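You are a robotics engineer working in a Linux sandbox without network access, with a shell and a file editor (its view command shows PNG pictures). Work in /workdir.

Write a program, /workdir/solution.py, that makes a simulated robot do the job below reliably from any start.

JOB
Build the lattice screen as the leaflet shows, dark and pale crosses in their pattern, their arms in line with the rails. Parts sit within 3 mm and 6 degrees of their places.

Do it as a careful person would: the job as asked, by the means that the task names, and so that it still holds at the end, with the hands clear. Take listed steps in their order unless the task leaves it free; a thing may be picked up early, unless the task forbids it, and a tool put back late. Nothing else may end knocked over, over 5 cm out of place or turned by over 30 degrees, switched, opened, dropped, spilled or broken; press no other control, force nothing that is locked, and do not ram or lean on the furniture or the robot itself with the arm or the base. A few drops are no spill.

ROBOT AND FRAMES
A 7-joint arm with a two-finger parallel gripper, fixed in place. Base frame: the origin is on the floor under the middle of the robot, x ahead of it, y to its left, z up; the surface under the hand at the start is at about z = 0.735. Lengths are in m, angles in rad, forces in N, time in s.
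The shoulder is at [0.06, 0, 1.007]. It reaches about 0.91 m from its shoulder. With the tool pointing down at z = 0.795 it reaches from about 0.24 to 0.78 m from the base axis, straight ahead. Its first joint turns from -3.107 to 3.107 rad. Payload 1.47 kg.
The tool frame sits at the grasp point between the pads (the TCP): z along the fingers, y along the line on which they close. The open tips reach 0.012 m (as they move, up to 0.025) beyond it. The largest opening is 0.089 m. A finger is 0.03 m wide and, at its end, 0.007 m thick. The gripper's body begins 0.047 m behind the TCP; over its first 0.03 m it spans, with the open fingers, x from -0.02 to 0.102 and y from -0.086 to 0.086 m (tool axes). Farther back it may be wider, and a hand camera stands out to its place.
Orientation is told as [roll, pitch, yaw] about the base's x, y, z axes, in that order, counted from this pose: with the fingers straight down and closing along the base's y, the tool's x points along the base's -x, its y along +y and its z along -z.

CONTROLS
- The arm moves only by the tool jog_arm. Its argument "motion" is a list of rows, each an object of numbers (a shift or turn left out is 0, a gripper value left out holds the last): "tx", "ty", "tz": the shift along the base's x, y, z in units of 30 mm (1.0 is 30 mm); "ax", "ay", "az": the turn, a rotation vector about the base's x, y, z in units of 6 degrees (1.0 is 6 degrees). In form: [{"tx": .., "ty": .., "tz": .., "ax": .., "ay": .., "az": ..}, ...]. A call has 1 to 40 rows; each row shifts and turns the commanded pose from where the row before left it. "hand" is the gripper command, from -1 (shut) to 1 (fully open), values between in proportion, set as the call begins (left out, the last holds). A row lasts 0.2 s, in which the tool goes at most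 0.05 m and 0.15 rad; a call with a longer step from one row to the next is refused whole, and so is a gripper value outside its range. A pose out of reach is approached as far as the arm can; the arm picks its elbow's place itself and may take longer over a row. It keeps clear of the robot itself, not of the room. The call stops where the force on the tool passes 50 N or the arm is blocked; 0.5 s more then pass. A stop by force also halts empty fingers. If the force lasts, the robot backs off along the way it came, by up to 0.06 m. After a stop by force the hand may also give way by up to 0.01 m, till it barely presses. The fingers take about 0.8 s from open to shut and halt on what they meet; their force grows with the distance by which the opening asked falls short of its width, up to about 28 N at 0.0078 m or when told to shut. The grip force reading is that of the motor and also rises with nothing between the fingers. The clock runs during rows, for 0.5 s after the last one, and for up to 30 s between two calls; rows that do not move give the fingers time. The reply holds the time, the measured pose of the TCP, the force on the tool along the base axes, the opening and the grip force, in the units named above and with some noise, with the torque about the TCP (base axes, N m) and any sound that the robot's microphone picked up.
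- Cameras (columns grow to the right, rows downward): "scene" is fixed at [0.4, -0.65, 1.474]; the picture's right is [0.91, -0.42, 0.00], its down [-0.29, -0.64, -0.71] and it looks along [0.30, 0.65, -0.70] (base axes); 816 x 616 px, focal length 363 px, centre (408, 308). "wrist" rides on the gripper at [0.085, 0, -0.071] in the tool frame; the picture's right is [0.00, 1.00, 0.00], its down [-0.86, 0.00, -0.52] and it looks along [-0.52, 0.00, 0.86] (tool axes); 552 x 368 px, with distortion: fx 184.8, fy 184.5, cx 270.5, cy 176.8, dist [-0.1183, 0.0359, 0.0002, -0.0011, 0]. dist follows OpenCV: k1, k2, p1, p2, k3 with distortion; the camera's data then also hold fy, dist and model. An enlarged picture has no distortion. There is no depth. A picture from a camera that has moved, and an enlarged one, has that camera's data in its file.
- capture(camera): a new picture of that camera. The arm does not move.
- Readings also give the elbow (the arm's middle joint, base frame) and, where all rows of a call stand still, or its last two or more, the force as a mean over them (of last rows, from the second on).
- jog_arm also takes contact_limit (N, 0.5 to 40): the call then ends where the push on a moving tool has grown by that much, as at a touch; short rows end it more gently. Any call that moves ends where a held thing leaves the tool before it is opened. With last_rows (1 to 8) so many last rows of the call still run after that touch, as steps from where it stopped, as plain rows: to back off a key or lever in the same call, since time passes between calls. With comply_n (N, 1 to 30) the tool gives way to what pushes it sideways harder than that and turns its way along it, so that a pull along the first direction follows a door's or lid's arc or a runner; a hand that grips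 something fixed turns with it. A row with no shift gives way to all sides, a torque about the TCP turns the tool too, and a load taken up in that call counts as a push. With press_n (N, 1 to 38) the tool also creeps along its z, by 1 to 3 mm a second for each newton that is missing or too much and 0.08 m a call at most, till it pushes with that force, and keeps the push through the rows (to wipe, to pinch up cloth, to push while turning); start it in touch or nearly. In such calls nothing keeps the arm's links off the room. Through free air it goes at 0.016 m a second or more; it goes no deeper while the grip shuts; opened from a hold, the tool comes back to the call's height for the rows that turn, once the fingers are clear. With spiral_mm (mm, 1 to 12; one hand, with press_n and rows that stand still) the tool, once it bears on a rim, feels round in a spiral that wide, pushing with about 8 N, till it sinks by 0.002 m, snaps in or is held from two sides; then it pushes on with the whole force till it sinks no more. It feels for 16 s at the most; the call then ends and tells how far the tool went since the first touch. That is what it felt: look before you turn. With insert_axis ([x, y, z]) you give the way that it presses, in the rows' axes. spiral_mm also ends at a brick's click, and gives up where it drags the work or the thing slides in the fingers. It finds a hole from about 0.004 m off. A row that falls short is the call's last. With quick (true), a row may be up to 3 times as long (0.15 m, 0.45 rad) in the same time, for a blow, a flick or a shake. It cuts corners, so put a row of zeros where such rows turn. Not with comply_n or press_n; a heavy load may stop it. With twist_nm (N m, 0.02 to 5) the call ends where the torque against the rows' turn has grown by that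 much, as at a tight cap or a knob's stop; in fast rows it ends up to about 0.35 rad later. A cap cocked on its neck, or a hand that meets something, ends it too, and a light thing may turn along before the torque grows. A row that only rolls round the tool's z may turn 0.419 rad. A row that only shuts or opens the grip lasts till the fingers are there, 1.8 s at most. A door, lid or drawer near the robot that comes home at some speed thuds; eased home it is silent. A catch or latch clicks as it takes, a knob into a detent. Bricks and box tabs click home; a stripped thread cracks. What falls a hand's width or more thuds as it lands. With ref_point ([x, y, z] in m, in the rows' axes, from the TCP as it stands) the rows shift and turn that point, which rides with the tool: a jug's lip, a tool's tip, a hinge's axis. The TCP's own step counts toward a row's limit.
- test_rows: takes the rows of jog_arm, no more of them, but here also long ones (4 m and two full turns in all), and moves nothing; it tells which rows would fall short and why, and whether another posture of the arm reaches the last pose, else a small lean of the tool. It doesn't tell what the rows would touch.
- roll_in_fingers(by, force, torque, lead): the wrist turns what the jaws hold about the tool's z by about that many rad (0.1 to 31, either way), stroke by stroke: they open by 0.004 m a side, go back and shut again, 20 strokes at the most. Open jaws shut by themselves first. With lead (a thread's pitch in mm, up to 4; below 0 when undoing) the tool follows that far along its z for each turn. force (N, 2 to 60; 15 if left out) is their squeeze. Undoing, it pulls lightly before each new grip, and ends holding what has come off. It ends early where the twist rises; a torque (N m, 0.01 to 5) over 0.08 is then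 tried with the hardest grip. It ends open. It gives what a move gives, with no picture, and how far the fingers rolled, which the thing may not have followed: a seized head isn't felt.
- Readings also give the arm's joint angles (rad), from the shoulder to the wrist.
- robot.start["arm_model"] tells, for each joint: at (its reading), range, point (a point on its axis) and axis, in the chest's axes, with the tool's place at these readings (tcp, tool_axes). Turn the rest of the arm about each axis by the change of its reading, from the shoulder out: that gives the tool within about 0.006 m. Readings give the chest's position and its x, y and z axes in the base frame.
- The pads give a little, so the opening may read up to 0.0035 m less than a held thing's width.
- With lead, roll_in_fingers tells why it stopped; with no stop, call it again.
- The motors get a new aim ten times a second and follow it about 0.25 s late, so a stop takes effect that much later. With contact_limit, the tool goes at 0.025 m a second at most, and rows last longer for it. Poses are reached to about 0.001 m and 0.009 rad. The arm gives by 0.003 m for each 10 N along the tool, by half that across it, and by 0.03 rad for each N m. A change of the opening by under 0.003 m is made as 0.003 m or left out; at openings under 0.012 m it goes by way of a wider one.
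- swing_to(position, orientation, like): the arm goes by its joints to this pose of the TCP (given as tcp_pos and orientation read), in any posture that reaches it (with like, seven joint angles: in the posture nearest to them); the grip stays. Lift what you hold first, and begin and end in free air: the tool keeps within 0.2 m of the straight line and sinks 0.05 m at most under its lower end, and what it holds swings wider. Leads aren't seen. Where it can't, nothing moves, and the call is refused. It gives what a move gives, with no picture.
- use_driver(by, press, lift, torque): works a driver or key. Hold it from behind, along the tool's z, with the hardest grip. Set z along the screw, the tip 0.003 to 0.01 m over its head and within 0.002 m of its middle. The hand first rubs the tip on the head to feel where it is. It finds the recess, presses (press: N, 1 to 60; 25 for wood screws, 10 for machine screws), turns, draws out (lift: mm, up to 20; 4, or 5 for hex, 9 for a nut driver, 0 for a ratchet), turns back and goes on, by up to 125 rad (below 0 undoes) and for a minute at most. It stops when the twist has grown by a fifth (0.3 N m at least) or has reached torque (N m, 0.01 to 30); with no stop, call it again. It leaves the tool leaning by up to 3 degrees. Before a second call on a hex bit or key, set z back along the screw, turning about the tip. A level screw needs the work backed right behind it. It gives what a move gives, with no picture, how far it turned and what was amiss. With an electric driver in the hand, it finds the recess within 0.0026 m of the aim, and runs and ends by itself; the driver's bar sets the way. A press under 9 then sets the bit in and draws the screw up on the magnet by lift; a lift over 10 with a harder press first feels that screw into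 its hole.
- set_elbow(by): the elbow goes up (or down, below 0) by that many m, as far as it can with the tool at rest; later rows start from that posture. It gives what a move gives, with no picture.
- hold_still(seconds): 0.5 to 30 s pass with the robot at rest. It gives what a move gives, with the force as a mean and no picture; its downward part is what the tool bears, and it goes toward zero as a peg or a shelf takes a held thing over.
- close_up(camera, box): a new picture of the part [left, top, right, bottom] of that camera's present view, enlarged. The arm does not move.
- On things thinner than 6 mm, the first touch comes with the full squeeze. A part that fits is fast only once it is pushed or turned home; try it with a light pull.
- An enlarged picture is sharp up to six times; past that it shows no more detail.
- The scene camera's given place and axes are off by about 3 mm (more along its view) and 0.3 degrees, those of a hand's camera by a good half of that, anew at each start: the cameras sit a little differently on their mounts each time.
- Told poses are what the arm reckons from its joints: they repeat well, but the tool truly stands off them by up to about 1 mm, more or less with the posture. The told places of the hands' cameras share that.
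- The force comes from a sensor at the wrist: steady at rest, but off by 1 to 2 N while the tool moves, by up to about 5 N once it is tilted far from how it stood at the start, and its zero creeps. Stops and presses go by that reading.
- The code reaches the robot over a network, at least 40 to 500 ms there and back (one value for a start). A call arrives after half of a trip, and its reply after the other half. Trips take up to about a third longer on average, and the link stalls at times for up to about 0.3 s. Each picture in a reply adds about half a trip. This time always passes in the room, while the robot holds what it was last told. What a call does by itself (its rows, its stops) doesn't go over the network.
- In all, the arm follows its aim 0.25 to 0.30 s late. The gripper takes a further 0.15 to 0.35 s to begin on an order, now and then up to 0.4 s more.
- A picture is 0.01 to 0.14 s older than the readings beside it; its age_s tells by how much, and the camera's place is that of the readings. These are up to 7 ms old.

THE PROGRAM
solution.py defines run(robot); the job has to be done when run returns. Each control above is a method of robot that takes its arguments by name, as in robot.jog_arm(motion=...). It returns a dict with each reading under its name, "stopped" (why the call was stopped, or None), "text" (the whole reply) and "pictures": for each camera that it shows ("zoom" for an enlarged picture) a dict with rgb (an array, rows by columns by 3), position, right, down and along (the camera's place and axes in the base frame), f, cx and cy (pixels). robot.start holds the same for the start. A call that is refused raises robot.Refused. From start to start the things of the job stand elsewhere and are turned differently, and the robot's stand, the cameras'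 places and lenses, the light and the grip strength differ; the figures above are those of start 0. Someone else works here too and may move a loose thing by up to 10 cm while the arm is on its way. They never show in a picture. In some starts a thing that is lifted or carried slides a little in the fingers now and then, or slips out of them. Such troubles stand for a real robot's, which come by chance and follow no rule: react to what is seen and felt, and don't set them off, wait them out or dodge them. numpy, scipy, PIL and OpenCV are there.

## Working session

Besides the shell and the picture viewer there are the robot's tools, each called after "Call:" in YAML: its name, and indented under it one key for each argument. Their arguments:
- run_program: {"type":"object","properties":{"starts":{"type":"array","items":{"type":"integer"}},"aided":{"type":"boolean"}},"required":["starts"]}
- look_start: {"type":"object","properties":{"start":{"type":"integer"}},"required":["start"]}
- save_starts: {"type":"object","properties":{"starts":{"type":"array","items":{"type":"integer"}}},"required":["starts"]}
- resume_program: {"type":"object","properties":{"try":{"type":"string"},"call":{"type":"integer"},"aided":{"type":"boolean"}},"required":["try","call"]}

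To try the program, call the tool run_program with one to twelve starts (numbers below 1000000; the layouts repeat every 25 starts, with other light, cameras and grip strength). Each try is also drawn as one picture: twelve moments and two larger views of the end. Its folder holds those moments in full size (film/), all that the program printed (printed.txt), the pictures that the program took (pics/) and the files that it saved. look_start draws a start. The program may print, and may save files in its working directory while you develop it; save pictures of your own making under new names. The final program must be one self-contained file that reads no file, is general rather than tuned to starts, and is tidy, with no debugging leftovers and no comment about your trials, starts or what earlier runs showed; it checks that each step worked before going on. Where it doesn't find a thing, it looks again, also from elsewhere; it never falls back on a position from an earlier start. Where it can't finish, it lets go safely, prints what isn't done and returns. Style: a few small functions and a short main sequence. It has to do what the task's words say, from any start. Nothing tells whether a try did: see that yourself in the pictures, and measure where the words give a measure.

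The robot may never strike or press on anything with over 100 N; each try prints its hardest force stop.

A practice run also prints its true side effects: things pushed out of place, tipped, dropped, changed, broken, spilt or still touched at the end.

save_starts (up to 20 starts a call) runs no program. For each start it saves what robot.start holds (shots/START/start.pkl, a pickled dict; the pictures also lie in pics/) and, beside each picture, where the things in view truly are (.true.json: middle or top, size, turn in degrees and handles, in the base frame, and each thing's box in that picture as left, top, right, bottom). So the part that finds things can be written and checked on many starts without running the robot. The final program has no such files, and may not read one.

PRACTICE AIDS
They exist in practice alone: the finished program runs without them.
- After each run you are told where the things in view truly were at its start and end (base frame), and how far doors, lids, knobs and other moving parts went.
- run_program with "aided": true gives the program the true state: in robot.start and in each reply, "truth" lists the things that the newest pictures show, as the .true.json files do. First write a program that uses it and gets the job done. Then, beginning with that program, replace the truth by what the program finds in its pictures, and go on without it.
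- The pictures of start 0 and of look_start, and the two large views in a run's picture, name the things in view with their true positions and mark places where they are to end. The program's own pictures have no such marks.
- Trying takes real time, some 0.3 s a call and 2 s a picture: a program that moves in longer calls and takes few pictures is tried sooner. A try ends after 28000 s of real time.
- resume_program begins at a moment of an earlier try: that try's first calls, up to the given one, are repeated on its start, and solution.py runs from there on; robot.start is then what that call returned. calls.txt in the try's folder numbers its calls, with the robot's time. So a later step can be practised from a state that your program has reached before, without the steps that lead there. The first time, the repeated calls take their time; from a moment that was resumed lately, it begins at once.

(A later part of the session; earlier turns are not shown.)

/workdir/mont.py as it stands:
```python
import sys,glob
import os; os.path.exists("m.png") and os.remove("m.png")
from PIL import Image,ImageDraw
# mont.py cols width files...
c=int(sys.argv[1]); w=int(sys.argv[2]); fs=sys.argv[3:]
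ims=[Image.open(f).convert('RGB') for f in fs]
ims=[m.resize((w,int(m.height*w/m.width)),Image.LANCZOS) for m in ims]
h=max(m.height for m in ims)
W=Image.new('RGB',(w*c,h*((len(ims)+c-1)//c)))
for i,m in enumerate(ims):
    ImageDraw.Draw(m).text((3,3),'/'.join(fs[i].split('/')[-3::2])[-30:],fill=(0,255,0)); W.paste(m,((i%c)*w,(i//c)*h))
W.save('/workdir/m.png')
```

Call:
run_program:
  starts: [1000,1002,1004,1006,1008,1009]

```text
start 1000: the program ran to its end; ended at 6685 s after 3749 calls; force stops 0; side effects: screen pale on the floor; screen finial on the floor; picture: runs/021_start1000/film.png
truly, at the start (base frame, m): dark turned cross middle [0.152, 0.474, 0.762], turned -49.0 degrees; pale turned cross middle [0.564, 0.031, 0.778], turned 135.0 degrees; pale turned cross middle [0.405, 0.234, 0.778], turned 94.0 degrees; dark turned cross middle [0.228, 0.461, 0.782], turned -150.0 degrees; lattice rail middle [0.213, 0.595, 0.753], turned -45.0 degrees; pale turned cross middle [0.759, 0.233, 0.778], turned 138.0 degrees; dark turned cross middle [0.032, 0.501, 0.778], turned -109.0 degrees; dark turned cross middle [0.346, 0.337, 0.778], turned -140.0 degrees; pale turned cross middle [0.334, 0.211, 0.778], turned -107.0 degrees; lattice rail middle [0.263, 0.645, 0.753], turned -45.0 degrees; dark turned cross middle [0.205, 0.361, 0.778], turned 31.0 degrees; pale turned cross middle [0.404, 0.127, 0.778], turned -138.0 degrees; pale turned cross middle [0.301, 0.272, 0.778], turned -177.0 degrees; dark turned cross middle [0.073, 0.627, 0.778], turned 102.0 degrees; lattice rail middle [0.631, 0.142, 0.753], turned -88.0 degrees; arched crest middle [0.484, 0.453, 0.768], turned -20.0 degrees
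truly, at the end (base frame, m): dark turned cross middle [0.3, 0.202, 0.754], turned -1.0 degrees; pale turned cross middle [0.225, 0.283, 0.754], turned -171.0 degrees; pale turned cross middle [0.183, 0.434, 0.762], turned 142.0 degrees; dark turned cross middle [0.239, 0.574, 0.754], turned 105.0 degrees; lattice rail middle [0.286, 0.64, 0.753], turned -75.0 degrees; pale turned cross middle [0.259, 0.158, 0.01], turned -56.0 degrees; dark turned cross middle [0.269, 0.377, 0.756], turned -122.0 degrees; dark turned cross middle [0.67, 0.315, 0.754], turned 135.0 degrees; pale turned cross middle [0.543, 0.194, 0.754], turned -84.0 degrees; lattice rail middle [0.218, 0.409, 0.773], turned -62.0 degrees; dark turned cross middle [0.256, 0.413, 0.754], turned -136.0 degrees; pale turned cross middle [0.192, 0.623, 0.754], turned -105.0 degrees; pale turned cross middle [0.685, 0.287, 0.754], turned 139.0 degrees; dark turned cross middle [0.197, 0.314, 0.754], turned 138.0 degrees; lattice rail middle [0.475, 0.501, 0.753], turned -46.0 degrees; arched crest middle [0.519, 0.244, 0.751], turned 3.0 degrees
Looking again: experiment
Looking again: experiment
Looking again: experiment
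Looking again: the crest lies badly in the fingers
Looking again: experiment
Looking again: the arm did not reach its aim: None
Looking again: experiment
Looking again: the fingers met something at the cross
Looking again: the cross did not stay as it was put
Looking again: the cross did not stay as it was put
Looking again: the cross did not stay as it was put
Looking again: the cross did not stay as it was put
Looking again: the cross is not where it was
Looking again: the cross is not where it was
Looking again: the cross does not go in
Looking again: the cross is not where it was
Looking again: the rail did not stay as it was put
Not done: dark cross, cross, cross, dark cross, rail, cross, dark cross, dark cross, cross, rail, dark cross, cross, cross, dark cross, rail, crest, finial, finial

start 1002: the program ran to its end; ended at 2420 s after 1192 calls; force stops 0; side effects: none; picture: runs/021_start1002/film.png
truly, at the start (base frame, m): dark turned cross middle [0.133, 0.552, 0.761], turned 136.0 degrees; pale turned cross middle [0.235, 0.277, 0.778], turned 67.0 degrees; pale turned cross middle [0.539, 0.055, 0.778], turned 137.0 degrees; dark turned cross middle [-0.051, 0.565, 0.745], turned -126.0 degrees; lattice rail middle [0.178, 0.56, 0.753], turned -45.0 degrees; pale turned cross middle [0.32, 0.212, 0.778], turned 23.0 degrees; dark turned cross middle [-0.01, 0.477, 0.778], turned 173.0 degrees; dark turned cross middle [0.303, 0.276, 0.778], turned -118.0 degrees; pale turned cross middle [0.436, 0.154, 0.778], turned -13.0 degrees; lattice rail middle [0.266, 0.667, 0.753], turned 23.0 degrees; dark turned cross middle [0.211, 0.343, 0.778], turned -118.0 degrees; pale turned cross middle [0.581, 0.084, 0.778], turned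 -169.0 degrees; pale turned cross middle [0.768, 0.137, 0.745], turned 75.0 degrees; dark turned cross middle [0.055, 0.574, 0.778], turned -151.0 degrees; lattice rail middle [0.553, 0.185, 0.753], turned -45.0 degrees; arched crest middle [0.456, 0.4, 0.768], turned 155.0 degrees
truly, at the end (base frame, m): dark turned cross middle [0.383, 0.356, 0.874], turned 135.0 degrees; pale turned cross middle [0.313, 0.426, 0.874], turned 135.0 degrees; pale turned cross middle [0.348, 0.391, 0.944], turned 134.0 degrees; dark turned cross middle [0.419, 0.32, 0.944], turned 135.0 degrees; lattice rail middle [0.366, 0.373, 0.839], turned -45.0 degrees; pale turned cross middle [0.348, 0.391, 0.804], turned -45.0 degrees; dark turned cross middle [0.313, 0.426, 0.944], turned 135.0 degrees; dark turned cross middle [0.313, 0.426, 0.804], turned -45.0 degrees; pale turned cross middle [0.383, 0.355, 0.804], turned -45.0 degrees; lattice rail middle [0.366, 0.373, 0.909], turned -45.0 degrees; dark turned cross middle [0.419, 0.32, 0.804], turned -45.0 degrees; pale turned cross middle [0.419, 0.32, 0.874], turned 135.0 degrees; pale turned cross middle [0.384, 0.355, 0.944], turned -45.0 degrees; dark turned cross middle [0.348, 0.391, 0.874], turned 135.0 degrees; lattice rail middle [0.366, 0.373, 0.979], turned -45.0 degrees; arched crest middle [0.366, 0.373, 1.004], turned 135.0 degrees
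Looking again: experiment
Looking again: experiment
Looking again: experiment
Looking again: experiment
Looking again: experiment
The screen is built.

start 1004: the program ran to its end; ended at 2504 s after 1596 calls; force stops 0; side effects: none; picture: runs/021_start1004/film.png
truly, at the start (base frame, m): dark turned cross middle [0.254, 0.4, 0.778], turned 96.0 degrees; pale turned cross middle [0.368, 0.233, 0.778], turned -178.0 degrees; pale turned cross middle [0.286, 0.352, 0.778], turned -147.0 degrees; dark turned cross middle [0.11, 0.602, 0.778], turned 81.0 degrees; lattice rail middle [0.214, 0.666, 0.753], turned -45.0 degrees; pale turned cross middle [0.445, 0.273, 0.778], turned -99.0 degrees; dark turned cross middle [0.054, 0.541, 0.778], turned 4.0 degrees; dark turned cross middle [0.209, 0.588, 0.778], turned 19.0 degrees; pale turned cross middle [0.602, 0.162, 0.778], turned 50.0 degrees; lattice rail middle [0.3, 0.793, 0.753], turned -97.0 degrees; dark turned cross middle [0.296, 0.429, 0.778], turned -34.0 degrees; pale turned cross middle [0.409, 0.343, 0.778], turned -175.0 degrees; pale turned cross middle [0.548, 0.078, 0.778], turned 18.0 degrees; dark turned cross middle [0.185, 0.435, 0.778], turned -13.0 degrees; lattice rail middle [0.62, 0.269, 0.753], turned 125.0 degrees; arched crest middle [0.608, 0.433, 0.768], turned 129.0 degrees
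truly, at the end (base frame, m): dark turned cross middle [0.347, 0.532, 0.944], turned 135.0 degrees; lattice rail middle [0.401, 0.479, 0.839], turned -45.0 degrees; pale turned cross middle [0.348, 0.532, 0.874], turned 135.0 degrees; lattice rail middle [0.401, 0.479, 0.979], turned -45.0 degrees; lattice rail middle [0.401, 0.479, 0.909], turned 135.0 degrees; arched crest middle [0.401, 0.479, 1.004], turned 135.0 degrees; turned finial middle [0.228, 0.532, 0.77], turned -155.0 degrees; turned finial middle [0.348, 0.532, 1.002], turned 175.0 degrees
Looking again: experiment
Looking again: experiment
Looking again: experiment
Looking again: the rail is not where it was
Looking again: experiment
Looking again: no finial can be taken
Looking again: no finial can be taken
Looking again: no finial can be taken
Looking again: no finial can be taken
Looking again: no finial can be taken
Looking again: no finial can be taken
Looking again: no finial can be taken
Looking again: no finial can be taken
Not done: finial

start 1006: the program ran to its end; ended at 2446 s after 1389 calls; force stops 0; side effects: none; picture: runs/021_start1006/film.png
truly, at the start (base frame, m): dark turned cross middle [0.515, 0.309, 0.778], turned 18.0 degrees; pale turned cross middle [0.362, 0.306, 0.778], turned 149.0 degrees; pale turned cross middle [0.462, 0.243, 0.778], turned 167.0 degrees; dark turned cross middle [0.438, 0.394, 0.778], turned -154.0 degrees; lattice rail middle [0.319, 0.631, 0.753], turned -45.0 degrees; pale turned cross middle [0.639, 0.258, 0.76], turned -36.0 degrees; dark turned cross middle [0.156, 0.656, 0.769], turned -161.0 degrees; dark turned cross middle [0.283, 0.406, 0.778], turned 41.0 degrees; pale turned cross middle [0.576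, 0.19, 0.778], turned -60.0 degrees; lattice rail middle [0.358, 0.761, 0.753], turned -60.0 degrees; dark turned cross middle [0.457, 0.345, 0.778], turned -150.0 degrees; pale turned cross middle [0.356, 0.384, 0.778], turned 98.0 degrees; pale turned cross middle [0.716, 0.17, 0.778], turned 142.0 degrees; dark turned cross middle [0.194, 0.465, 0.778], turned -59.0 degrees; lattice rail middle [0.694, 0.256, 0.753], turned -45.0 degrees; arched crest middle [0.761, 0.305, 0.772], turned -139.0 degrees
truly, at the end (base frame, m): dark turned cross middle [0.454, 0.497, 0.804], turned -44.0 degrees; pale turned cross middle [0.525, 0.426, 0.944], turned 135.0 degrees; pale turned cross middle [0.525, 0.426, 0.804], turned 135.0 degrees; dark turned cross middle [0.56, 0.391, 0.804], turned 135.0 degrees; lattice rail middle [0.507, 0.444, 0.839], turned -45.0 degrees; pale turned cross middle [0.454, 0.497, 0.874], turned 136.0 degrees; dark turned cross middle [0.454, 0.496, 0.944], turned 135.0 degrees; dark turned cross middle [0.525, 0.426, 0.874], turned -45.0 degrees; pale turned cross middle [0.56, 0.391, 0.874], turned -45.0 degrees; lattice rail middle [0.507, 0.444, 0.979], turned -45.0 degrees; dark turned cross middle [0.489, 0.461, 0.874], turned 135.0 degrees; pale turned cross middle [0.489, 0.461, 0.804], turned 135.0 degrees; pale turned cross middle [0.489, 0.461, 0.944], turned 136.0 degrees; dark turned cross middle [0.561, 0.391, 0.944], turned -45.0 degrees; lattice rail middle [0.507, 0.444, 0.909], turned -45.0 degrees; arched crest middle [0.507, 0.444, 1.004], turned 135.0 degrees
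Looking again: experiment
Looking again: the arm did not reach its aim: stopped in row 4: the held thing left the tool; the commanded pose is now the measured one
Looking again: the arm was stopped: stopped in row 6: the held thing left the tool; the commanded pose is now the measured one
Looking again: experiment
Looking again: experiment
Looking again: experiment
Looking again: experiment
The screen is built.

start 1008: the program ran to its end; ended at 2261 s after 1393 calls; force stops 0; side effects: none; picture: runs/021_start1008/film.png
truly, at the start (base frame, m): dark turned cross middle [0.121, 0.616, 0.778], turned 47.0 degrees; pale turned cross middle [0.299, 0.243, 0.778], turned -61.0 degrees; pale turned cross middle [0.499, 0.177, 0.778], turned -88.0 degrees; dark turned cross middle [0.22, 0.37, 0.778], turned 70.0 degrees; lattice rail middle [-0.011, 0.766, 0.753], turned -8.0 degrees; pale turned cross middle [0.387, 0.149, 0.778], turned -46.0 degrees; dark turned cross middle [-0.116, 0.741, 0.745], turned 39.0 degrees; dark turned cross middle [0.146, 0.48, 0.778], turned -121.0 degrees; pale turned cross middle [0.435, 0.219, 0.758], turned 93.0 degrees; lattice rail middle [0.186, 0.776, 0.753], turned -46.0 degrees; dark turned cross middle [0.076, 0.644, 0.778], turned -9.0 degrees; pale turned cross middle [0.145, 0.401, 0.778], turned -163.0 degrees; pale turned cross middle [0.283, 0.347, 0.778], turned 39.0 degrees; dark turned cross middle [-0.069, 0.607, 0.778], turned -96.0 degrees; lattice rail middle [0.482, 0.327, 0.753], turned -45.0 degrees; arched crest middle [0.403, 0.533, 0.768], turned 124.0 degrees
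truly, at the end (base frame, m): dark turned cross middle [0.313, 0.497, 0.874], turned 135.0 degrees; pale turned cross middle [0.242, 0.568, 0.874], turned -46.0 degrees; pale turned cross middle [0.277, 0.532, 0.944], turned -45.0 degrees; dark turned cross middle [0.348, 0.461, 0.804], turned 135.0 degrees; lattice rail middle [0.294, 0.515, 0.979], turned -45.0 degrees; pale turned cross middle [0.313, 0.497, 0.804], turned -46.0 degrees; dark turned cross middle [0.348, 0.461, 0.944], turned -45.0 degrees; dark turned cross middle [0.242, 0.567, 0.804], turned -45.0 degrees; pale turned cross middle [0.312, 0.497, 0.944], turned 135.0 degrees; lattice rail middle [0.295, 0.515, 0.909], turned -45.0 degrees; dark turned cross middle [0.277, 0.532, 0.874], turned -45.0 degrees; pale turned cross middle [0.348, 0.461, 0.874], turned 135.0 degrees; pale turned cross middle [0.277, 0.532, 0.804], turned -45.0 degrees; dark turned cross middle [0.242, 0.568, 0.944], turned -45.0 degrees; lattice rail middle [0.295, 0.514, 0.839], turned -45.0 degrees; arched crest middle [0.295, 0.515, 1.004], turned 135.0 degrees
Looking again: experiment
Looking again: the arm did not reach its aim: stopped in row 4: the held thing left the tool; the commanded pose is now the measured one
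Looking again: experiment
Looking again: experiment
Looking again: the arm was stopped: stopped in row 4: the held thing left the tool; the commanded pose is now the measured one
Looking again: experiment
Looking again: experiment
The screen is built.

start 1009: the program ran to its end; ended at 2016 s after 1223 calls; force stops 0; side effects: none; picture: runs/021_start1009/film.png
truly, at the start (base frame, m): dark turned cross middle [0.439, 0.327, 0.778], turned -73.0 degrees; pale turned cross middle [0.667, 0.192, 0.778], turned -12.0 degrees; pale turned cross middle [0.526, 0.201, 0.778], turned 51.0 degrees; dark turned cross middle [0.214, 0.387, 0.778], turned 174.0 degrees; lattice rail middle [0.16, 0.727, 0.753], turned 126.0 degrees; pale turned cross middle [0.356, 0.271, 0.778], turned 66.0 degrees; dark turned cross middle [0.135, 0.653, 0.778], turned 86.0 degrees; dark turned cross middle [0.311, 0.571, 0.778], turned 48.0 degrees; pale turned cross middle [0.489, 0.27, 0.782], turned -45.0 degrees; lattice rail middle [0.278, 0.753, 0.753], turned 156.0 degrees; dark turned cross middle [0.268, 0.407, 0.778], turned 151.0 degrees; pale turned cross middle [0.561, 0.254, 0.778], turned -7.0 degrees; pale turned cross middle [0.651, 0.125, 0.778], turned -90.0 degrees; dark turned cross middle [0.339, 0.356, 0.778], turned -30.0 degrees; lattice rail middle [0.818, 0.272, 0.753], turned -104.0 degrees; arched crest middle [0.527, 0.506, 0.768], turned 119.0 degrees
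truly, at the end (base frame, m): dark turned cross middle [0.49, 0.391, 0.804], turned -46.0 degrees; pale turned cross middle [0.454, 0.426, 0.944], turned -45.0 degrees; pale turned cross middle [0.454, 0.425, 0.804], turned 135.0 degrees; dark turned cross middle [0.454, 0.426, 0.874], turned 135.0 degrees; lattice rail middle [0.436, 0.443, 0.839], turned 135.0 degrees; pale turned cross middle [0.49, 0.391, 0.874], turned 135.0 degrees; dark turned cross middle [0.418, 0.461, 0.874], turned 134.0 degrees; dark turned cross middle [0.383, 0.496, 0.804], turned -45.0 degrees; pale turned cross middle [0.419, 0.461, 0.804], turned -45.0 degrees; lattice rail middle [0.436, 0.443, 0.909], turned 135.0 degrees; dark turned cross middle [0.383, 0.496, 0.944], turned 135.0 degrees; pale turned cross middle [0.383, 0.496, 0.874], turned -44.0 degrees; pale turned cross middle [0.418, 0.461, 0.944], turned -44.0 degrees; dark turned cross middle [0.49, 0.39, 0.944], turned -45.0 degrees; lattice rail middle [0.436, 0.444, 0.979], turned -45.0 degrees; arched crest middle [0.437, 0.443, 1.004], turned 135.0 degrees
Looking again: experiment
Looking again: experiment
Looking again: experiment
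Looking again: experiment
Looking again: experiment
Looking again: the arm is held up on its way
The screen is built.
```

```bash
cd /workdir; grep -n "PICK\|MISHAP\|LETGO\|found\|missing" runs/021_start1000/log.txt | cut -c1-170 | sed -n '20,100p'
```

```text
93:95 PICK finial False [0.5361 0.3779 0.7663] firm True rolled False cost -0.33 0.02 0.034 slant 0
121:99 PICK crest False [0.4837 0.4527 0.7684] firm True rolled False cost -0.77 0.014 0.026000000000000002 slant 0
149:104 PICK cross True [0.1521 0.4743 0.763 ] firm False rolled False cost 3.05 0.016 0.028 slant 43
183:112 PICK cross True [0.3458 0.3374 0.7783] firm True rolled False cost -0.33 0.0203 0.034 slant 0
212:118 PICK cross False [0.4051 0.2341 0.7783] firm True rolled False cost -0.33 0.0203 0.034 slant 0
239:124 PICK cross False [0.3012 0.2715 0.7783] firm True rolled False cost -0.33 0.0203 0.034 slant 0
269:130 PICK cross True [0.2284 0.461  0.7824] firm True rolled False cost -0.33 0.0203 0.034 slant 0
316:139 PICK rail False [0.2137 0.5955 0.7542] firm True rolled False cost 0.33 0.026 0.038 slant 3
367:144 PICK cross False [0.4039 0.1267 0.7783] firm True rolled False cost -0.33 0.0203 0.034 slant 0
395:151 PICK cross True [0.2052 0.3605 0.7783] firm True rolled False cost -0.33 0.0203 0.034 slant 0
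423:157 PICK cross True [0.0326 0.5005 0.7783] firm True rolled False cost -0.33 0.0203 0.034 slant 0
454:163 PICK cross False [0.3347 0.2114 0.7783] firm True rolled False cost -0.33 0.0203 0.034 slant 0
509:171 PICK rail False [0.2628 0.6447 0.7539] firm True rolled False cost 0.33 0.026 0.038 slant 1
526:173 LETGO rail [-0.255  0.067  0.028]
530:173 MISHAP experiment 
609:204 found 9 rail False [0.2698 0.6365 0.754 ] 0.86 1 0
610:204 missing []
614:205 PICK rail False [0.2698 0.6365 0.754 ] firm True rolled False cost 0.33 0.026 0.038 slant 1
677:211 PICK cross True [0.0726 0.627  0.7783] firm True rolled False cost -0.33 0.0203 0.034 slant 0
705:217 PICK cross False [0.5644 0.0314 0.7783] firm True rolled False cost -0.33 0.0203 0.034 slant 0
734:224 PICK cross False [0.7581 0.233  0.7783] firm True rolled False cost 0.17 0.0203 0.034 slant 15
750:227 LETGO cross [0.37  0.126 0.06 ]
754:227 MISHAP experiment 
832:258 found 9 cross False [0.7519 0.2365 0.7787] 0.48 0 144
833:258 missing []
837:258 PICK cross False [0.7519 0.2365 0.7783] firm True rolled False cost 0.17 0.0203 0.034 slant 15
869:264 PICK cross True [0.1144 0.5729 0.7829] firm True rolled False cost -0.33 0.0203 0.034 slant 0
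888:267 LETGO cross [-0.311 -0.083  0.054]
892:267 MISHAP experiment 
971:299 found 9 cross True [0.1218 0.5686 0.7908] 0.42 0 38
972:299 missing []
976:299 PICK cross True [0.1218 0.5686 0.7908] firm True rolled False cost -0.33 0.0203 0.034 slant 0
1027:308 PICK rail False [0.6321 0.1425 0.7546] firm True rolled False cost 0.33 0.026 0.038 slant 5
1083:313 PICK crest False [0.5093 0.2615 0.7684] firm True rolled False cost -0.77 0.014 0.026000000000000002 slant 0
1099:315 MISHAP the crest lies badly in the fingers 
1188:326 missing []
1192:326 PICK crest False [0.5097 0.2612 0.7684] firm True rolled False cost -0.77 0.014 0.026000000000000002 slant 0
1209:346 LETGO crest [ 0.181 -0.027  0.021]
1213:346 MISHAP experiment 
1287:367 found 9 crest False [0.504  0.2367 0.7515] 0.64 89 0
1288:367 missing []
1295:383 PICK crest False [0.504  0.2367 0.7517] firm False rolled False cost 3.54 0.079 0.088 slant 4
1313:383 MISHAP the arm did not reach its aim: None 
1444:482 found 14 finial False [-0.1152  0.8374  0.7636] 0.38 41 0
1445:482 missing ['dark cross', 'cross', 'dark cross']
1495:609 missing ['dark cross', 'cross', 'dark cross', 'finial']
1540:773 missing ['dark cross', 'cross', 'dark cross', 'finial']
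1544:781 PICK rail False [0.3956 0.3999 0.9789] firm True rolled False cost 0.33 0.026 0.038 slant 0
1560:783 LETGO rail [-0.     0.002  0.243]
1564:783 MISHAP experiment 
1694:842 found 9 cross False [0.3843 0.3522 0.7713] 0.43 57 178
1695:842 found 9 cross False [0.2577 0.3704 0.7576] 0.42 89 185
1696:842 found 9 cross False [0.3493 0.3884 0.7717] 0.42 57 198
1697:842 found 9 cross False [0.2349 0.2812 0.7546] 0.4 86 180
1698:842 found 9 rail False [0.4747 0.5012 0.7534] 0.89 1 0
1699:842 found 9 cross True [0.3049 0.2051 0.7542] 0.39 86 68
1700:842 found 9 cross False [0.3622 0.2622 0.7576] 0.39 90 188
1701:842 found 9 cross True [0.3123 0.4267 0.7712] 0.38 56 66
1702:842 found 9 cross False [0.271  0.2444 0.7548] 0.35 86 180
1703:842 found 9 cross True [0.2048 0.3194 0.755 ] 0.34 85 68
1704:842 found 9 rail False [0.3365 0.3425 0.7587] 0.75 75 0
1705:842 found 9 cross True [0.291  0.3322 0.7554] 0.32 86 65
1706:842 found 9 cross True [0.3249 0.2961 0.7548] 0.32 86 66
1707:842 found 9 rail False [0.2824 0.2897 0.758 ] 0.69 89 0
1708:855 missing ['finial']
1772:903 found 9 rail False [0.2821 0.2895 0.7576] 0.65 89 0
1773:903 found 9 rail False [0.3389 0.3447 0.7578] 0.64 90 0
1774:927 missing ['finial']
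1828:996 missing ['finial']
1835:1011 PICK cross True [0.3122 0.4268 0.7715] firm False rolled False cost 3.2 0.016 0.026000000000000002 slant 19
1845:1011 MISHAP the fingers met something at the cross 
1980:1073 found 9 cross False [0.235  0.2814 0.7549] 0.4 86 190
1981:1073 found 9 cross False [0.3622 0.2621 0.7573] 0.38 90 187
1982:1073 found 9 cross False [0.2712 0.2445 0.755 ] 0.35 86 194
1983:1073 found 9 cross True [0.3248 0.2963 0.7549] 0.32 85 69
1984:1073 found 9 rail False [0.3389 0.3448 0.7583] 0.69 90 0
1985:1085 found 14 finial False [-0.2098  0.8321  0.7553] 0.34 46 0
1986:1085 missing []
1990:1089 PICK cross True [0.3125 0.4266 0.7708] firm False rolled False cost 2.9 0.016 0.028 slant 16
2015:1096 MISHAP the cross did not stay as it was put 
2128:1153 found 9 cross True [0.6725 0.3079 0.7541] 0.41 89 84
```

View /workdir/runs/021_start1000/film.png

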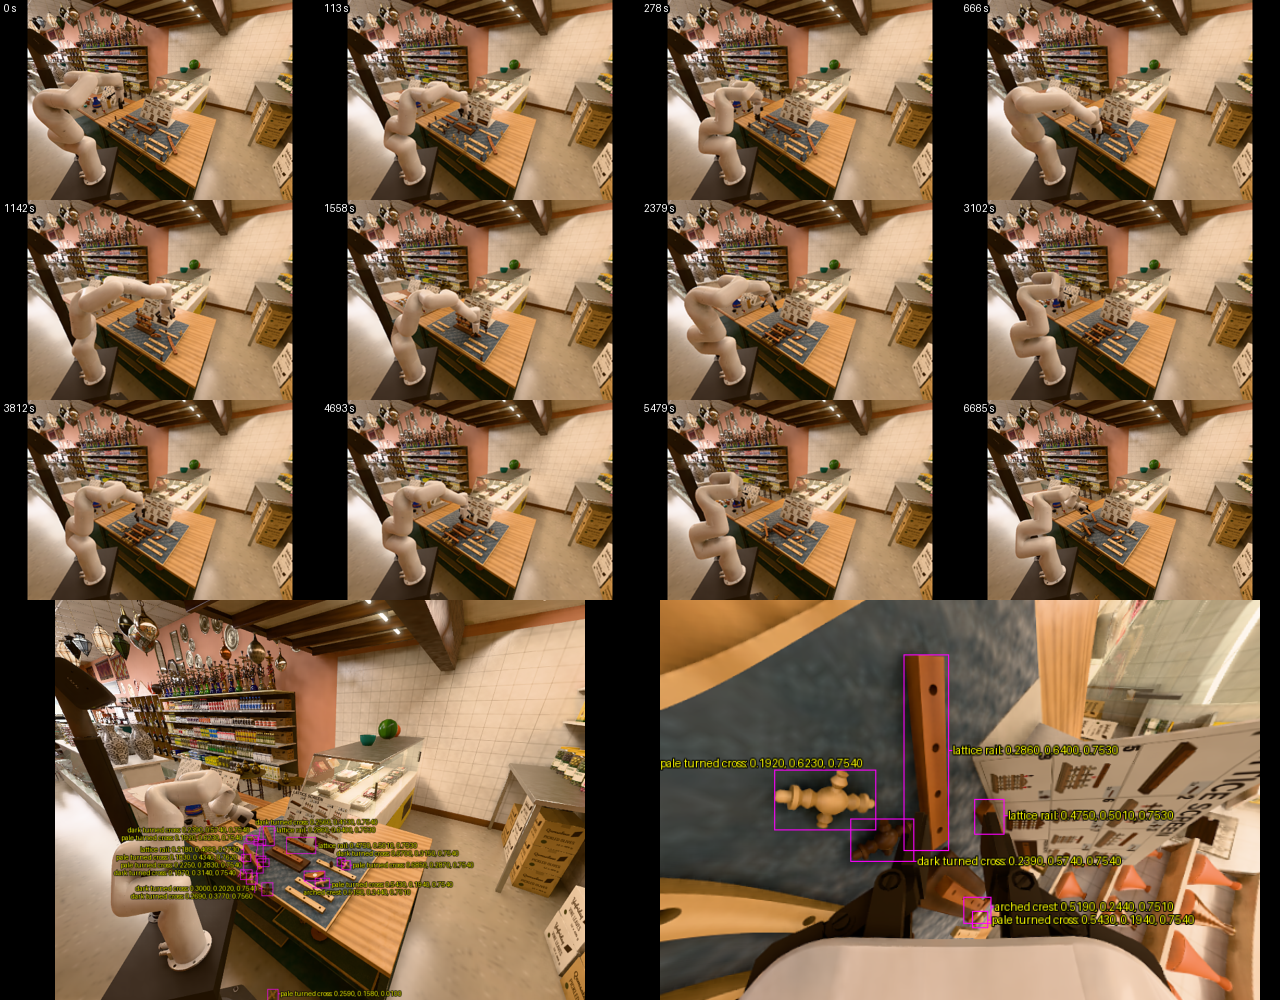

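```bash
cd /workdir; L=runs/021_start1000/log.txt; sed -n '1083,1112p' $L | cut -c1-200; echo ...; sed -n '1192,1214p' $L | cut -c1-200; echo ...; sed -n '1287,1345p' $L | cut -c1-200; sed -n '1400,1446p' $L | grep -v "gap" | cut -c1-200
```

```text
313 PICK crest False [0.5093 0.2615 0.7684] firm True rolled False cost -0.77 0.014 0.026000000000000002 slant 0
313     1519.1 [0.3339, 0.396, 1.0495] [0.007, -0.35, 0.173] F [-0.5, 0.5, 0.5] gap 0.0255 j 0.187 -2.135 None
313     1523.0 [0.4148, 0.3333, 1.0579] [0.175, -0.032, -1.47] F [-0.5, 0.5, -0.3] gap 0.0255 j 0.145 -0.824 None
313     1526.4 [0.4956, 0.2707, 1.0664] [0.016, 0.016, 3.137] F [-0.1, 0.3, 0.6] gap 0.0255 j 0.037 0.578 None
313     1529.5 [0.5072, 0.2618, 0.8359] [0.01, -0.004, 2.878] F [-0.6, 0.3, -0.1] gap 0.0255 j -0.08 0.773 None
313     1530.5 [0.5073, 0.2617, 0.8363] [0.01, -0.004, 2.878] F [-0.6, 0.3, 0.0] gap 0.0255 j -0.08 0.773 None
313     1531.5 [0.5093, 0.2613, 0.8365] [0.01, -0.004, 2.878] F [-0.4, 0.3, -0.2] gap 0.0255 j -0.08 0.77 None
313 refine crest 0.94 [-0.2 -0.  -0. ] [ 0.4  0.  -0. ] fit178
313     1533.1 [0.5091, 0.2612, 0.8164] [0.002, -0.003, 2.878] F [-0.4, 0.6, 0.1] gap 0.0255 j -0.075 0.761 None
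313     1535.5 [0.5094, 0.2608, 0.7815] [0.002, -0.003, 2.878] F [-0.7, 0.4, 0.0] gap 0.0255 j -0.068 0.754 None
314 refine crest 0.92 [-0.1  0.   0.1] [ 0.  -0.1  0. ] fit179
314     1537.3 [0.5095, 0.2609, 0.7817] [0.002, -0.003, 2.878] F [-0.9, 0.4, 0.0] gap 0.0255 j -0.068 0.754 None
314     1538.9 [0.5095, 0.2609, 0.7817] [0.002, -0.003, 2.878] F [-0.8, 0.4, -0.1] gap 0.0141 j -0.068 0.754 None
314     1540.5 [0.5094, 0.2612, 0.804] [0.002, -0.003, 2.878] F [-0.7, 0.5, -0.8] gap 0.0141 j -0.072 0.759 None
314 held crest ((0.68), ([0.1, 0.1, 0.2]), ([ 0.1,  0.1, -0. ])) ((0.73), ([ 0.9,  0.1, -2.3]), ([ 0.1, -6.2, -0.1])) SLID
314 fit180
315 MISHAP the crest lies badly in the fingers 
315     1544.2 [0.5101, 0.2611, 0.8137] [0.002, -0.003, 2.878] F [-0.9, 0.4, -0.6] gap 0.0141 j -0.072 0.759 None
316     1547.2 [0.5292, 0.2401, 0.8047] [0.003, 0.11, 2.878] F [-0.9, 0.5, -0.3] gap 0.0141 j -0.124 0.81 None
316     1548.2 [0.5293, 0.2405, 0.8049] [0.002, 0.11, 2.878] F [-0.9, 0.6, -0.3] gap 0.0141 j -0.124 0.81 None
317 held crest ((0.63), ([-0.2, -0.1, -0.1]), ([-0., -0., -0.])) ((0.71), ([-1.3, -0.1,  2.5]), ([-0. ,  6.1, -0. ])) SLID
317 fit181
317     1551.3 [0.5105, 0.2611, 0.8082] [0.005, 0.002, 2.88] F [-0.9, 0.4, -0.5] gap 0.0141 j -0.07 0.766 None
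317     1552.3 [0.5105, 0.261, 0.8081] [0.005, 0.002, 2.878] F [-1.0, 0.3, -0.5] gap 0.0141 j -0.07 0.766 None
318 held crest ((0.72), ([0.2, 0. , 0.1]), ([ 0. ,  0.1, -0. ])) ((0.72), ([0.2, 0. , 0.1]), ([ 0. ,  0.1, -0. ])) 
318 fit182
318     1554.7 [0.5098, 0.2613, 0.7958] [0.005, 0.0, 2.878] F [-0.9, 0.5, -0.5] gap 0.0141 j -0.068 0.766 None
318     1558.0 [0.51, 0.2614, 0.782] [0.005, 0.002, 2.878] F [-1.1, 0.8, 0.5] gap 0.0141 j -0.066 0.764 stopped in row 13: the force on the tool changed by as much as was asked; the commanded pose now
318 lowered, high by [ 0.7 -0.4  0.1]
318     1559.4 [0.51, 0.2613, 0.7819] [0.005, 0.0, 2.878] F [-1.1, 0.7, 0.0] gap 0.026 j -0.066 0.764 None
...
326 PICK crest False [0.5097 0.2612 0.7684] firm True rolled False cost -0.77 0.014 0.026000000000000002 slant 0
326     1660.5 [0.0045, 0.5273, 1.0199] [0.002, -0.001, -3.033] F [-1.1, 0.5, -0.4] gap 0.0264 j 0.106 1.581 None
327     1664.8 [0.3283, 0.3028, 1.0069] [0.002, -0.007, 3.042] F [-1.4, 0.5, -0.5] gap 0.026 j -0.351 1.019 None
327     1668.6 [0.5097, 0.2605, 0.8368] [0.007, -0.007, 2.885] F [-1.1, 0.7, -0.1] gap 0.026 j -0.55 0.593 None
327 swivel [ 0.51  0.05 -0.55 -0.01  0.27  0.03 -0.19] [ 0.53  0.34 -0.    2.   -0.    0.81  0.79] 0.007 True
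327     1670.2 [0.5101, 0.2616, 0.837] [0.009, -0.002, 2.883] F [-1.2, 0.4, -0.4] gap 0.0264 j -0.003 0.789 None
327 swung [ 0.   0.1  0.6 -3.8 -1.2  1.1]
327     1671.2 [0.51, 0.2616, 0.8366] [0.009, -0.004, 2.883] F [-1.4, 0.5, -0.2] gap 0.026 j -0.005 0.787 None
327 refine crest 0.95 [-0.5  0.1  0. ] [ 0.4  0.1 -0. ] fit193
327     1672.7 [0.5097, 0.2615, 0.8163] [0.0, -0.005, 2.883] F [-1.1, 0.6, -0.2] gap 0.026 j -0.002 0.78 None
327     1675.3 [0.5092, 0.2613, 0.7807] [0.002, -0.005, 2.883] F [-0.9, 0.3, -0.3] gap 0.026 j -0.002 0.78 None
327 refine crest 0.86 [ 0.1 -0.  -0.3] [-0.1 -0.3  0.1] fit194
327     1677.0 [0.5093, 0.2613, 0.781] [0.0, -0.004, 2.883] F [-0.8, 0.3, -0.3] gap 0.026 j -0.002 0.78 None
327     1678.4 [0.5093, 0.2613, 0.7809] [0.0, -0.005, 2.883] F [-0.9, 0.2, -0.3] gap 0.0141 j -0.002 0.78 None
327     1680.0 [0.5102, 0.2609, 0.803] [0.0, -0.004, 2.883] F [-1.0, 0.6, -0.5] gap 0.0141 j -0.002 0.778 None
328 held crest ((0.74), ([-0.1, -0.2,  0. ]), ([-0. , -0.1, -0.2])) ((0.74), ([-0.1, -0.3,  0.1]), ([ 0. , -0.1, -0.2])) 
328 fit195
346 LETGO crest [ 0.181 -0.027  0.021]
346     1700.6 [0.5101, 0.2609, 0.8028] [0.0, -0.004, 2.883] F [-1.1, 0.5, -0.5] gap 0.046 j -0.002 0.778 None
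346     1702.0 [0.5103, 0.2609, 0.8421] [0.0, -0.004, 2.883] F [-1.0, 0.6, -0.5] gap 0.046 j 0.0 0.78 None
346     1703.6 [0.5104, 0.2609, 0.842] [0.0, -0.004, 2.883] F [-0.9, 0.5, -0.6] gap 0.0 j 0.0 0.78 None
346 MISHAP experiment 
346     1706.0 [0.5108, 0.2605, 0.8516] [0.0, -0.004, 2.883] F [-0.9, 0.5, -0.9] gap 0.0 j 0.0 0.778 None
...
367 found 9 crest False [0.504  0.2367 0.7515] 0.64 89 0
367 missing []
367 lay203
367 /workdir/runs/021_start1000 479 MB
369 CARRY crest [0.504 0.237 0.752] 427 False
372 CARRY crest [0.504 0.237 0.752] 724 False
378 CARRY crest [0.504 0.237 0.752] 427 False
383 CARRY crest [0.504 0.237 0.752] 724 True
383 PICK crest False [0.504  0.2367 0.7517] firm False rolled False cost 3.54 0.079 0.088 slant 4
383     1833.6 [0.0043, 0.5269, 1.0198] [0.002, 0.0, -3.042] F [-0.7, 0.5, -1.1] gap 0.0889 j 0.11 1.59 None
383     1837.6 [0.1795, 0.3984, 1.0017] [0.04, -0.016, -2.613] F [-1.2, 0.6, -1.2] gap 0.0889 j -0.14 0.787 None
383     1841.1 [0.3845, 0.2877, 0.9896] [0.016, -0.065, -2.316] F [-1.0, 0.5, -0.8] gap 0.0889 j -0.447 -0.045 None
383 swivel [ 0.46 -0.01 -0.45 -0.   -0.04  0.01  0.04] [ 0.74 -0.08  0.    2.06 -0.03  1.23 -0.08] 0.002 True
383     1842.7 [0.3843, 0.2875, 0.9879] [0.017, -0.065, -2.318] F [-1.0, 0.6, -1.1] gap 0.0889 j -0.166 -0.068 None
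383 swung [-0.2 -0.4 -0.5  1.5  2.3 -4.1]
383     1846.1 [0.5224, 0.2519, 0.8185] [0.017, -0.065, -2.318] F [-1.1, 0.6, -0.8] gap 0.0889 j -0.255 -0.377 None
383     1847.1 [0.5225, 0.252, 0.8189] [0.017, -0.065, -2.318] F [-1.1, 0.7, -0.8] gap 0.0889 j -0.255 -0.377 None
383 refine crest 0.75 [-0.3  0.  -0.3] [-2.2  1.  -0.4] fit204
383     1848.9 [0.5218, 0.2527, 0.7979] [0.035, -0.106, -2.32] F [-0.7, 0.8, -1.0] gap 0.0889 j -0.255 -0.349 None
383     1851.3 [0.52, 0.2498, 0.7626] [0.035, -0.106, -2.32] F [-0.9, 0.8, -0.9] gap 0.0889 j -0.239 -0.358 None
383 refine crest 0.7 [ 0.1  0.1 -0.2] [ 0.7 -0.6  0.2] fit205
383     1853.0 [0.5198, 0.2494, 0.7625] [0.033, -0.088, -2.32] F [-0.9, 0.7, -0.9] gap 0.0889 j -0.236 -0.365 None
383     1855.4 [0.5275, 0.2586, 0.7693] [0.035, -0.06, -2.335] F [10.5, 13.1, 0.5] gap 0.046 j -0.23 -0.351 None
383     1857.0 [0.5234, 0.2557, 0.7884] [0.028, -0.072, -2.333] F [4.6, 10.0, 0.6] gap 0.0387 j -0.236 -0.349 None
383     1858.2 [0.5234, 0.255, 0.7886] [0.031, -0.07, -2.328] F [8.5, 17.0, 2.6] gap 0.0387 j -0.234 -0.351 None
383     1859.4 [0.5244, 0.2531, 0.7888] [0.033, -0.066, -2.323] F [14.6, 21.3, 4.2] gap 0.0392 j -0.236 -0.356 None
383 MISHAP the arm did not reach its aim: None 
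383     1861.8 [0.5232, 0.2501, 0.7974] [0.031, -0.072, -2.318] F [11.7, 17.4, 5.4] gap 0.0396 j -0.237 -0.361 None
385     1865.6 [0.5453, 0.2437, 0.7861] [0.012, -0.051, -2.327] F [-0.6, 0.6, -1.1] gap 0.0332 j -0.22 -0.415 None
385 OFF COURSE
385     1866.8 [0.5545, 0.2598, 0.7992] [0.0, -0.002, -2.349] F [-0.9, 0.8, -1.3] gap 0.0332 j -0.206 -0.403 None
385     1867.8 [0.5544, 0.2596, 0.799] [0.0, -0.003, -2.349] F [-0.8, 0.6, -1.3] gap 0.0332 j -0.206 -0.403 None
385     1870.7 [0.5548, 0.2596, 0.7748] [0.0, -0.003, -2.349] F [-0.8, 0.6, -1.3] gap 0.0332 j -0.192 -0.41 stopped in row 11: the force on the tool changed by as much as was asked; the commanded pose
385     1872.3 [0.5552, 0.2599, 0.7752] [0.0, -0.003, -2.349] F [-0.9, 0.6, -1.1] gap 0.0876 j -0.192 -0.41 None
385     1874.3 [0.555, 0.2596, 0.8201] [0.0, -0.003, -2.349] F [-0.6, 0.3, -1.5] gap 0.0876 j -0.202 -0.391 None
385     1876.1 [0.5544, 0.2603, 0.8508] [0.0, -0.002, -2.349] F [-0.8, 0.5, -1.4] gap 0.0876 j -0.206 -0.379 None
385     1877.5 [0.5544, 0.2604, 0.8711] [0.0, -0.002, -2.349] F [-0.8, 0.6, -1.3] gap 0.0876 j -0.208 -0.372 None
385     1880.9 [0.562, 0.2508, 0.8953] [-0.154, -0.04, 2.789] F [-0.9, 0.7, -1.1] gap 0.0876 j -0.323 0.576 None
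385     1883.9 [0.5693, 0.2408, 0.9194] [-0.042, -0.331, 1.673] F [-1.2, 0.4, -0.9] gap 0.0876 j -0.469 1.473 None
385 swivel [ 0.45  0.02 -0.5  -0.    0.17  0.05 -0.1 ] [0.31 0.28 0.03 1.88 0.39 0.91 1.58] 0.005 True
385     1885.5 [0.5697, 0.2396, 0.9185] [-0.04, -0.33, 1.675] F [-1.1, 0.6, -0.9] gap 0.0876 j 0.028 1.581 None
385 swung [-0.3 -0.1 -0.1 -0.4 -2.2 -4.1]
385     1888.5 [0.4007, 0.3406, 1.0498] [0.0, -0.349, 1.572] F [-0.8, 0.5, -1.0] gap 0.0876 j 0.178 2.082 None
385     1889.5 [0.4009, 0.3405, 1.0494] [0.002, -0.349, 1.572] F [-0.9, 0.6, -0.9] gap 0.0876 j 0.176 2.08 None
386     1893.5 [0.3776, 0.3597, 1.0495] [-0.187, 0.105, -3.004] F [-0.9, 0.3, -0.7] gap 0.0876 j 0.183 0.602 None
386     1896.9 [0.3539, 0.3797, 1.0494] [0.227, 0.038, -1.269] F [-0.8, 0.4, -0.9] gap 0.0876 j 0.188 -0.89 None
386     1900.1 [0.3348, 0.396, 1.0498] [0.002, -0.349, 0.176] F [-0.9, 0.7, -0.3] gap 0.0876 j 0.188 -2.138 None
386     1901.0 [0.3349, 0.396, 1.0497] [0.002, -0.349, 0.174] F [-0.9, 0.5, -0.7] gap 0.0876 j 0.188 -2.136 None
386 refine rail 0.77 [-5.5 -7.7 -0.1] [ 0.1  0.  -0.9] fit206
386 INSPECT 0 True
386 MISFIT rail 9.9 0.9 [0.3956 0.3999 0.9789]
386 refine cross 0.12 [-0.2  0.3 -0. ] [-0.1 -1.1  0.5] fit207
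387     1905.7 [0.3838, 0.3646, 1.051] [0.19, 0.009, -1.473] F [-0.8, 0.3, -0.9] gap 0.0876 j 0.192 -0.733 None
387     1909.0 [0.4299, 0.3356, 1.052] [-0.066, 0.056, -2.978] F [-0.9, 0.1, -0.9] gap 0.0876 j 0.145 0.552 None
387     1912.2 [0.4711, 0.3092, 1.0531] [-0.002, -0.178, 1.953] F [-0.9, 0.2, -1.0] gap 0.0876 j 0.065 1.719 None
387     1913.2 [0.471, 0.3093, 1.0532] [-0.003, -0.178, 1.955] F [-0.7, 0.2, -1.1] gap 0.0876 j 0.065 1.717 None
387     1914.2 [0.4732, 0.3098, 1.0551] [0.004, -0.169, 1.953] F [-0.7, 0.1, -1.0] gap 0.0876 j 0.065 1.724 None
387     1918.8 [0.4412, 0.3463, 1.0548] [0.021, 0.028, -2.28] F [-0.7, 0.2, -1.1] gap 0.0876 j 0.229 -0.096 None
387     1922.6 [0.4134, 0.379, 1.0543] [0.007, -0.168, -0.492] F [-0.5, 0.2, -0.8] gap 0.0876 j 0.372 -1.691 None
396 swivel [ 0.4   0.02 -0.45 -0.01  0.09  0.01 -0.07] [ 0.63  0.18  0.    1.67  0.    1.29 -1.57] 0.003 True
396 swung [-0.1 -0.3 -0.2  0.  -0.   3.5]
397 swivel [ 0.48  0.03 -0.54 -0.    0.11  0.   -0.08] [0.   0.18 0.   1.67 0.   1.29 1.57] 0.004 True
397 swung [0.  0.6 0.6 2.  0.  2.2]
398 swivel [-0.46  0.02  0.52 -0.   -0.11  0.01  0.07] [1.12 0.18 0.   1.67 0.   1.29 1.57] 0.003 True
398 swung [-0.   0.6  0.5 -0.   0.   1.2]
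399 swivel [-0.3   0.01  0.33 -0.   -0.06  0.    0.04] [1.68 0.18 0.   1.67 0.   1.29 1.57] 0.001 True
399 swung [ 0.2  0.3  0.7 -2.  -0.2 -0.1]
399 refine finial 0.11 [ 0.1  0.3 -1.1] [-0.8  1.  -0. ] fit215
400 refine finial 0.5 [ -7.4 -11.2  -0.8] [ 2.5 -1.1 -2.1] fit216
400 refine crest 0.6 [-10.6   3.1  -1.9] [-5.2 -1.7 21.7] fit217
401 refine cross 0.22 [ 0.3 -0.4 -0.3] [-1.6 -0.7  1. ] fit218
402 refine cross 0.1 [-0.4 -0.1  1.4] [  1.9   1.5 -50.5] fit219
403 refine cross 0.18 [-0.5 -0.1 -0.2] [ 0.3 -0.3 87.8] fit220
482 found 14 finial False [-0.1152  0.8374  0.7636] 0.38 41 0
482 missing ['dark cross', 'cross', 'dark cross']
```

```bash
cd /workdir; R=runs/021_start1000; python mont.py 2 700 $R/fit204.jpg $R/fit205.jpg $R/fit206.jpg $R/fit216.jpg $R/fit217.jpg $R/fit180.jpg; grep -n "PICK\|MISHAP\|LETGO\|found\|missing\|CARRY" runs/021_start1004/log.txt | cut -c1-150 | tail -62 | head -42
```

```text
1463:455 MISHAP no finial can be taken 
1533:473 found 9 finial False [-0.1149  0.913   0.7585] 0.36 48 0
1534:473 missing []
1537:474 CARRY finial [-0.115  0.913  0.76 ] 360 False
1538:476 CARRY finial [-0.115  0.913  0.76 ] 426 False
1539:482 CARRY finial [-0.115  0.913  0.76 ] 360 False
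1540:484 CARRY finial [-0.115  0.913  0.76 ] 426 False
1541:487 CARRY finial [-0.115  0.913  0.76 ] 360 False
1542:490 CARRY finial [-0.115  0.913  0.76 ] 426 False
1543:496 CARRY finial [-0.115  0.913  0.76 ] 360 False
1544:499 CARRY finial [-0.115  0.913  0.76 ] 426 False
1545:499 MISHAP no finial can be taken 
1615:506 missing []
1618:511 CARRY finial [-0.115  0.912  0.761] 360 False
1619:514 CARRY finial [-0.115  0.912  0.761] 426 False
1620:521 CARRY finial [-0.115  0.912  0.761] 360 False
1621:524 CARRY finial [-0.115  0.912  0.761] 426 False
1622:526 CARRY finial [-0.115  0.912  0.761] 360 False
1623:529 CARRY finial [-0.115  0.912  0.761] 426 False
1624:536 CARRY finial [-0.115  0.912  0.761] 360 False
1625:539 CARRY finial [-0.115  0.912  0.761] 426 False
1626:539 MISHAP no finial can be taken 
1696:545 missing []
1699:550 CARRY finial [-0.115  0.912  0.761] 360 False
1700:553 CARRY finial [-0.115  0.912  0.761] 426 False
1701:560 CARRY finial [-0.115  0.912  0.761] 360 False
1702:563 CARRY finial [-0.115  0.912  0.761] 426 False
1703:566 CARRY finial [-0.115  0.912  0.761] 360 False
1704:568 CARRY finial [-0.115  0.912  0.761] 426 False
1705:575 CARRY finial [-0.115  0.912  0.761] 360 False
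1706:578 CARRY finial [-0.115  0.912  0.761] 426 False
1707:578 MISHAP no finial can be taken 
1778:585 missing []
1781:590 CARRY finial [-0.115  0.912  0.761] 360 False
1782:593 CARRY finial [-0.115  0.912  0.761] 426 False
1783:599 CARRY finial [-0.115  0.912  0.761] 360 False
1784:602 CARRY finial [-0.115  0.912  0.761] 426 False
1785:604 CARRY finial [-0.115  0.912  0.761] 360 False
1786:607 CARRY finial [-0.115  0.912  0.761] 426 False
1787:613 CARRY finial [-0.115  0.912  0.761] 360 False
1788:616 CARRY finial [-0.115  0.912  0.761] 426 False
1789:616 MISHAP no finial can be taken 
```

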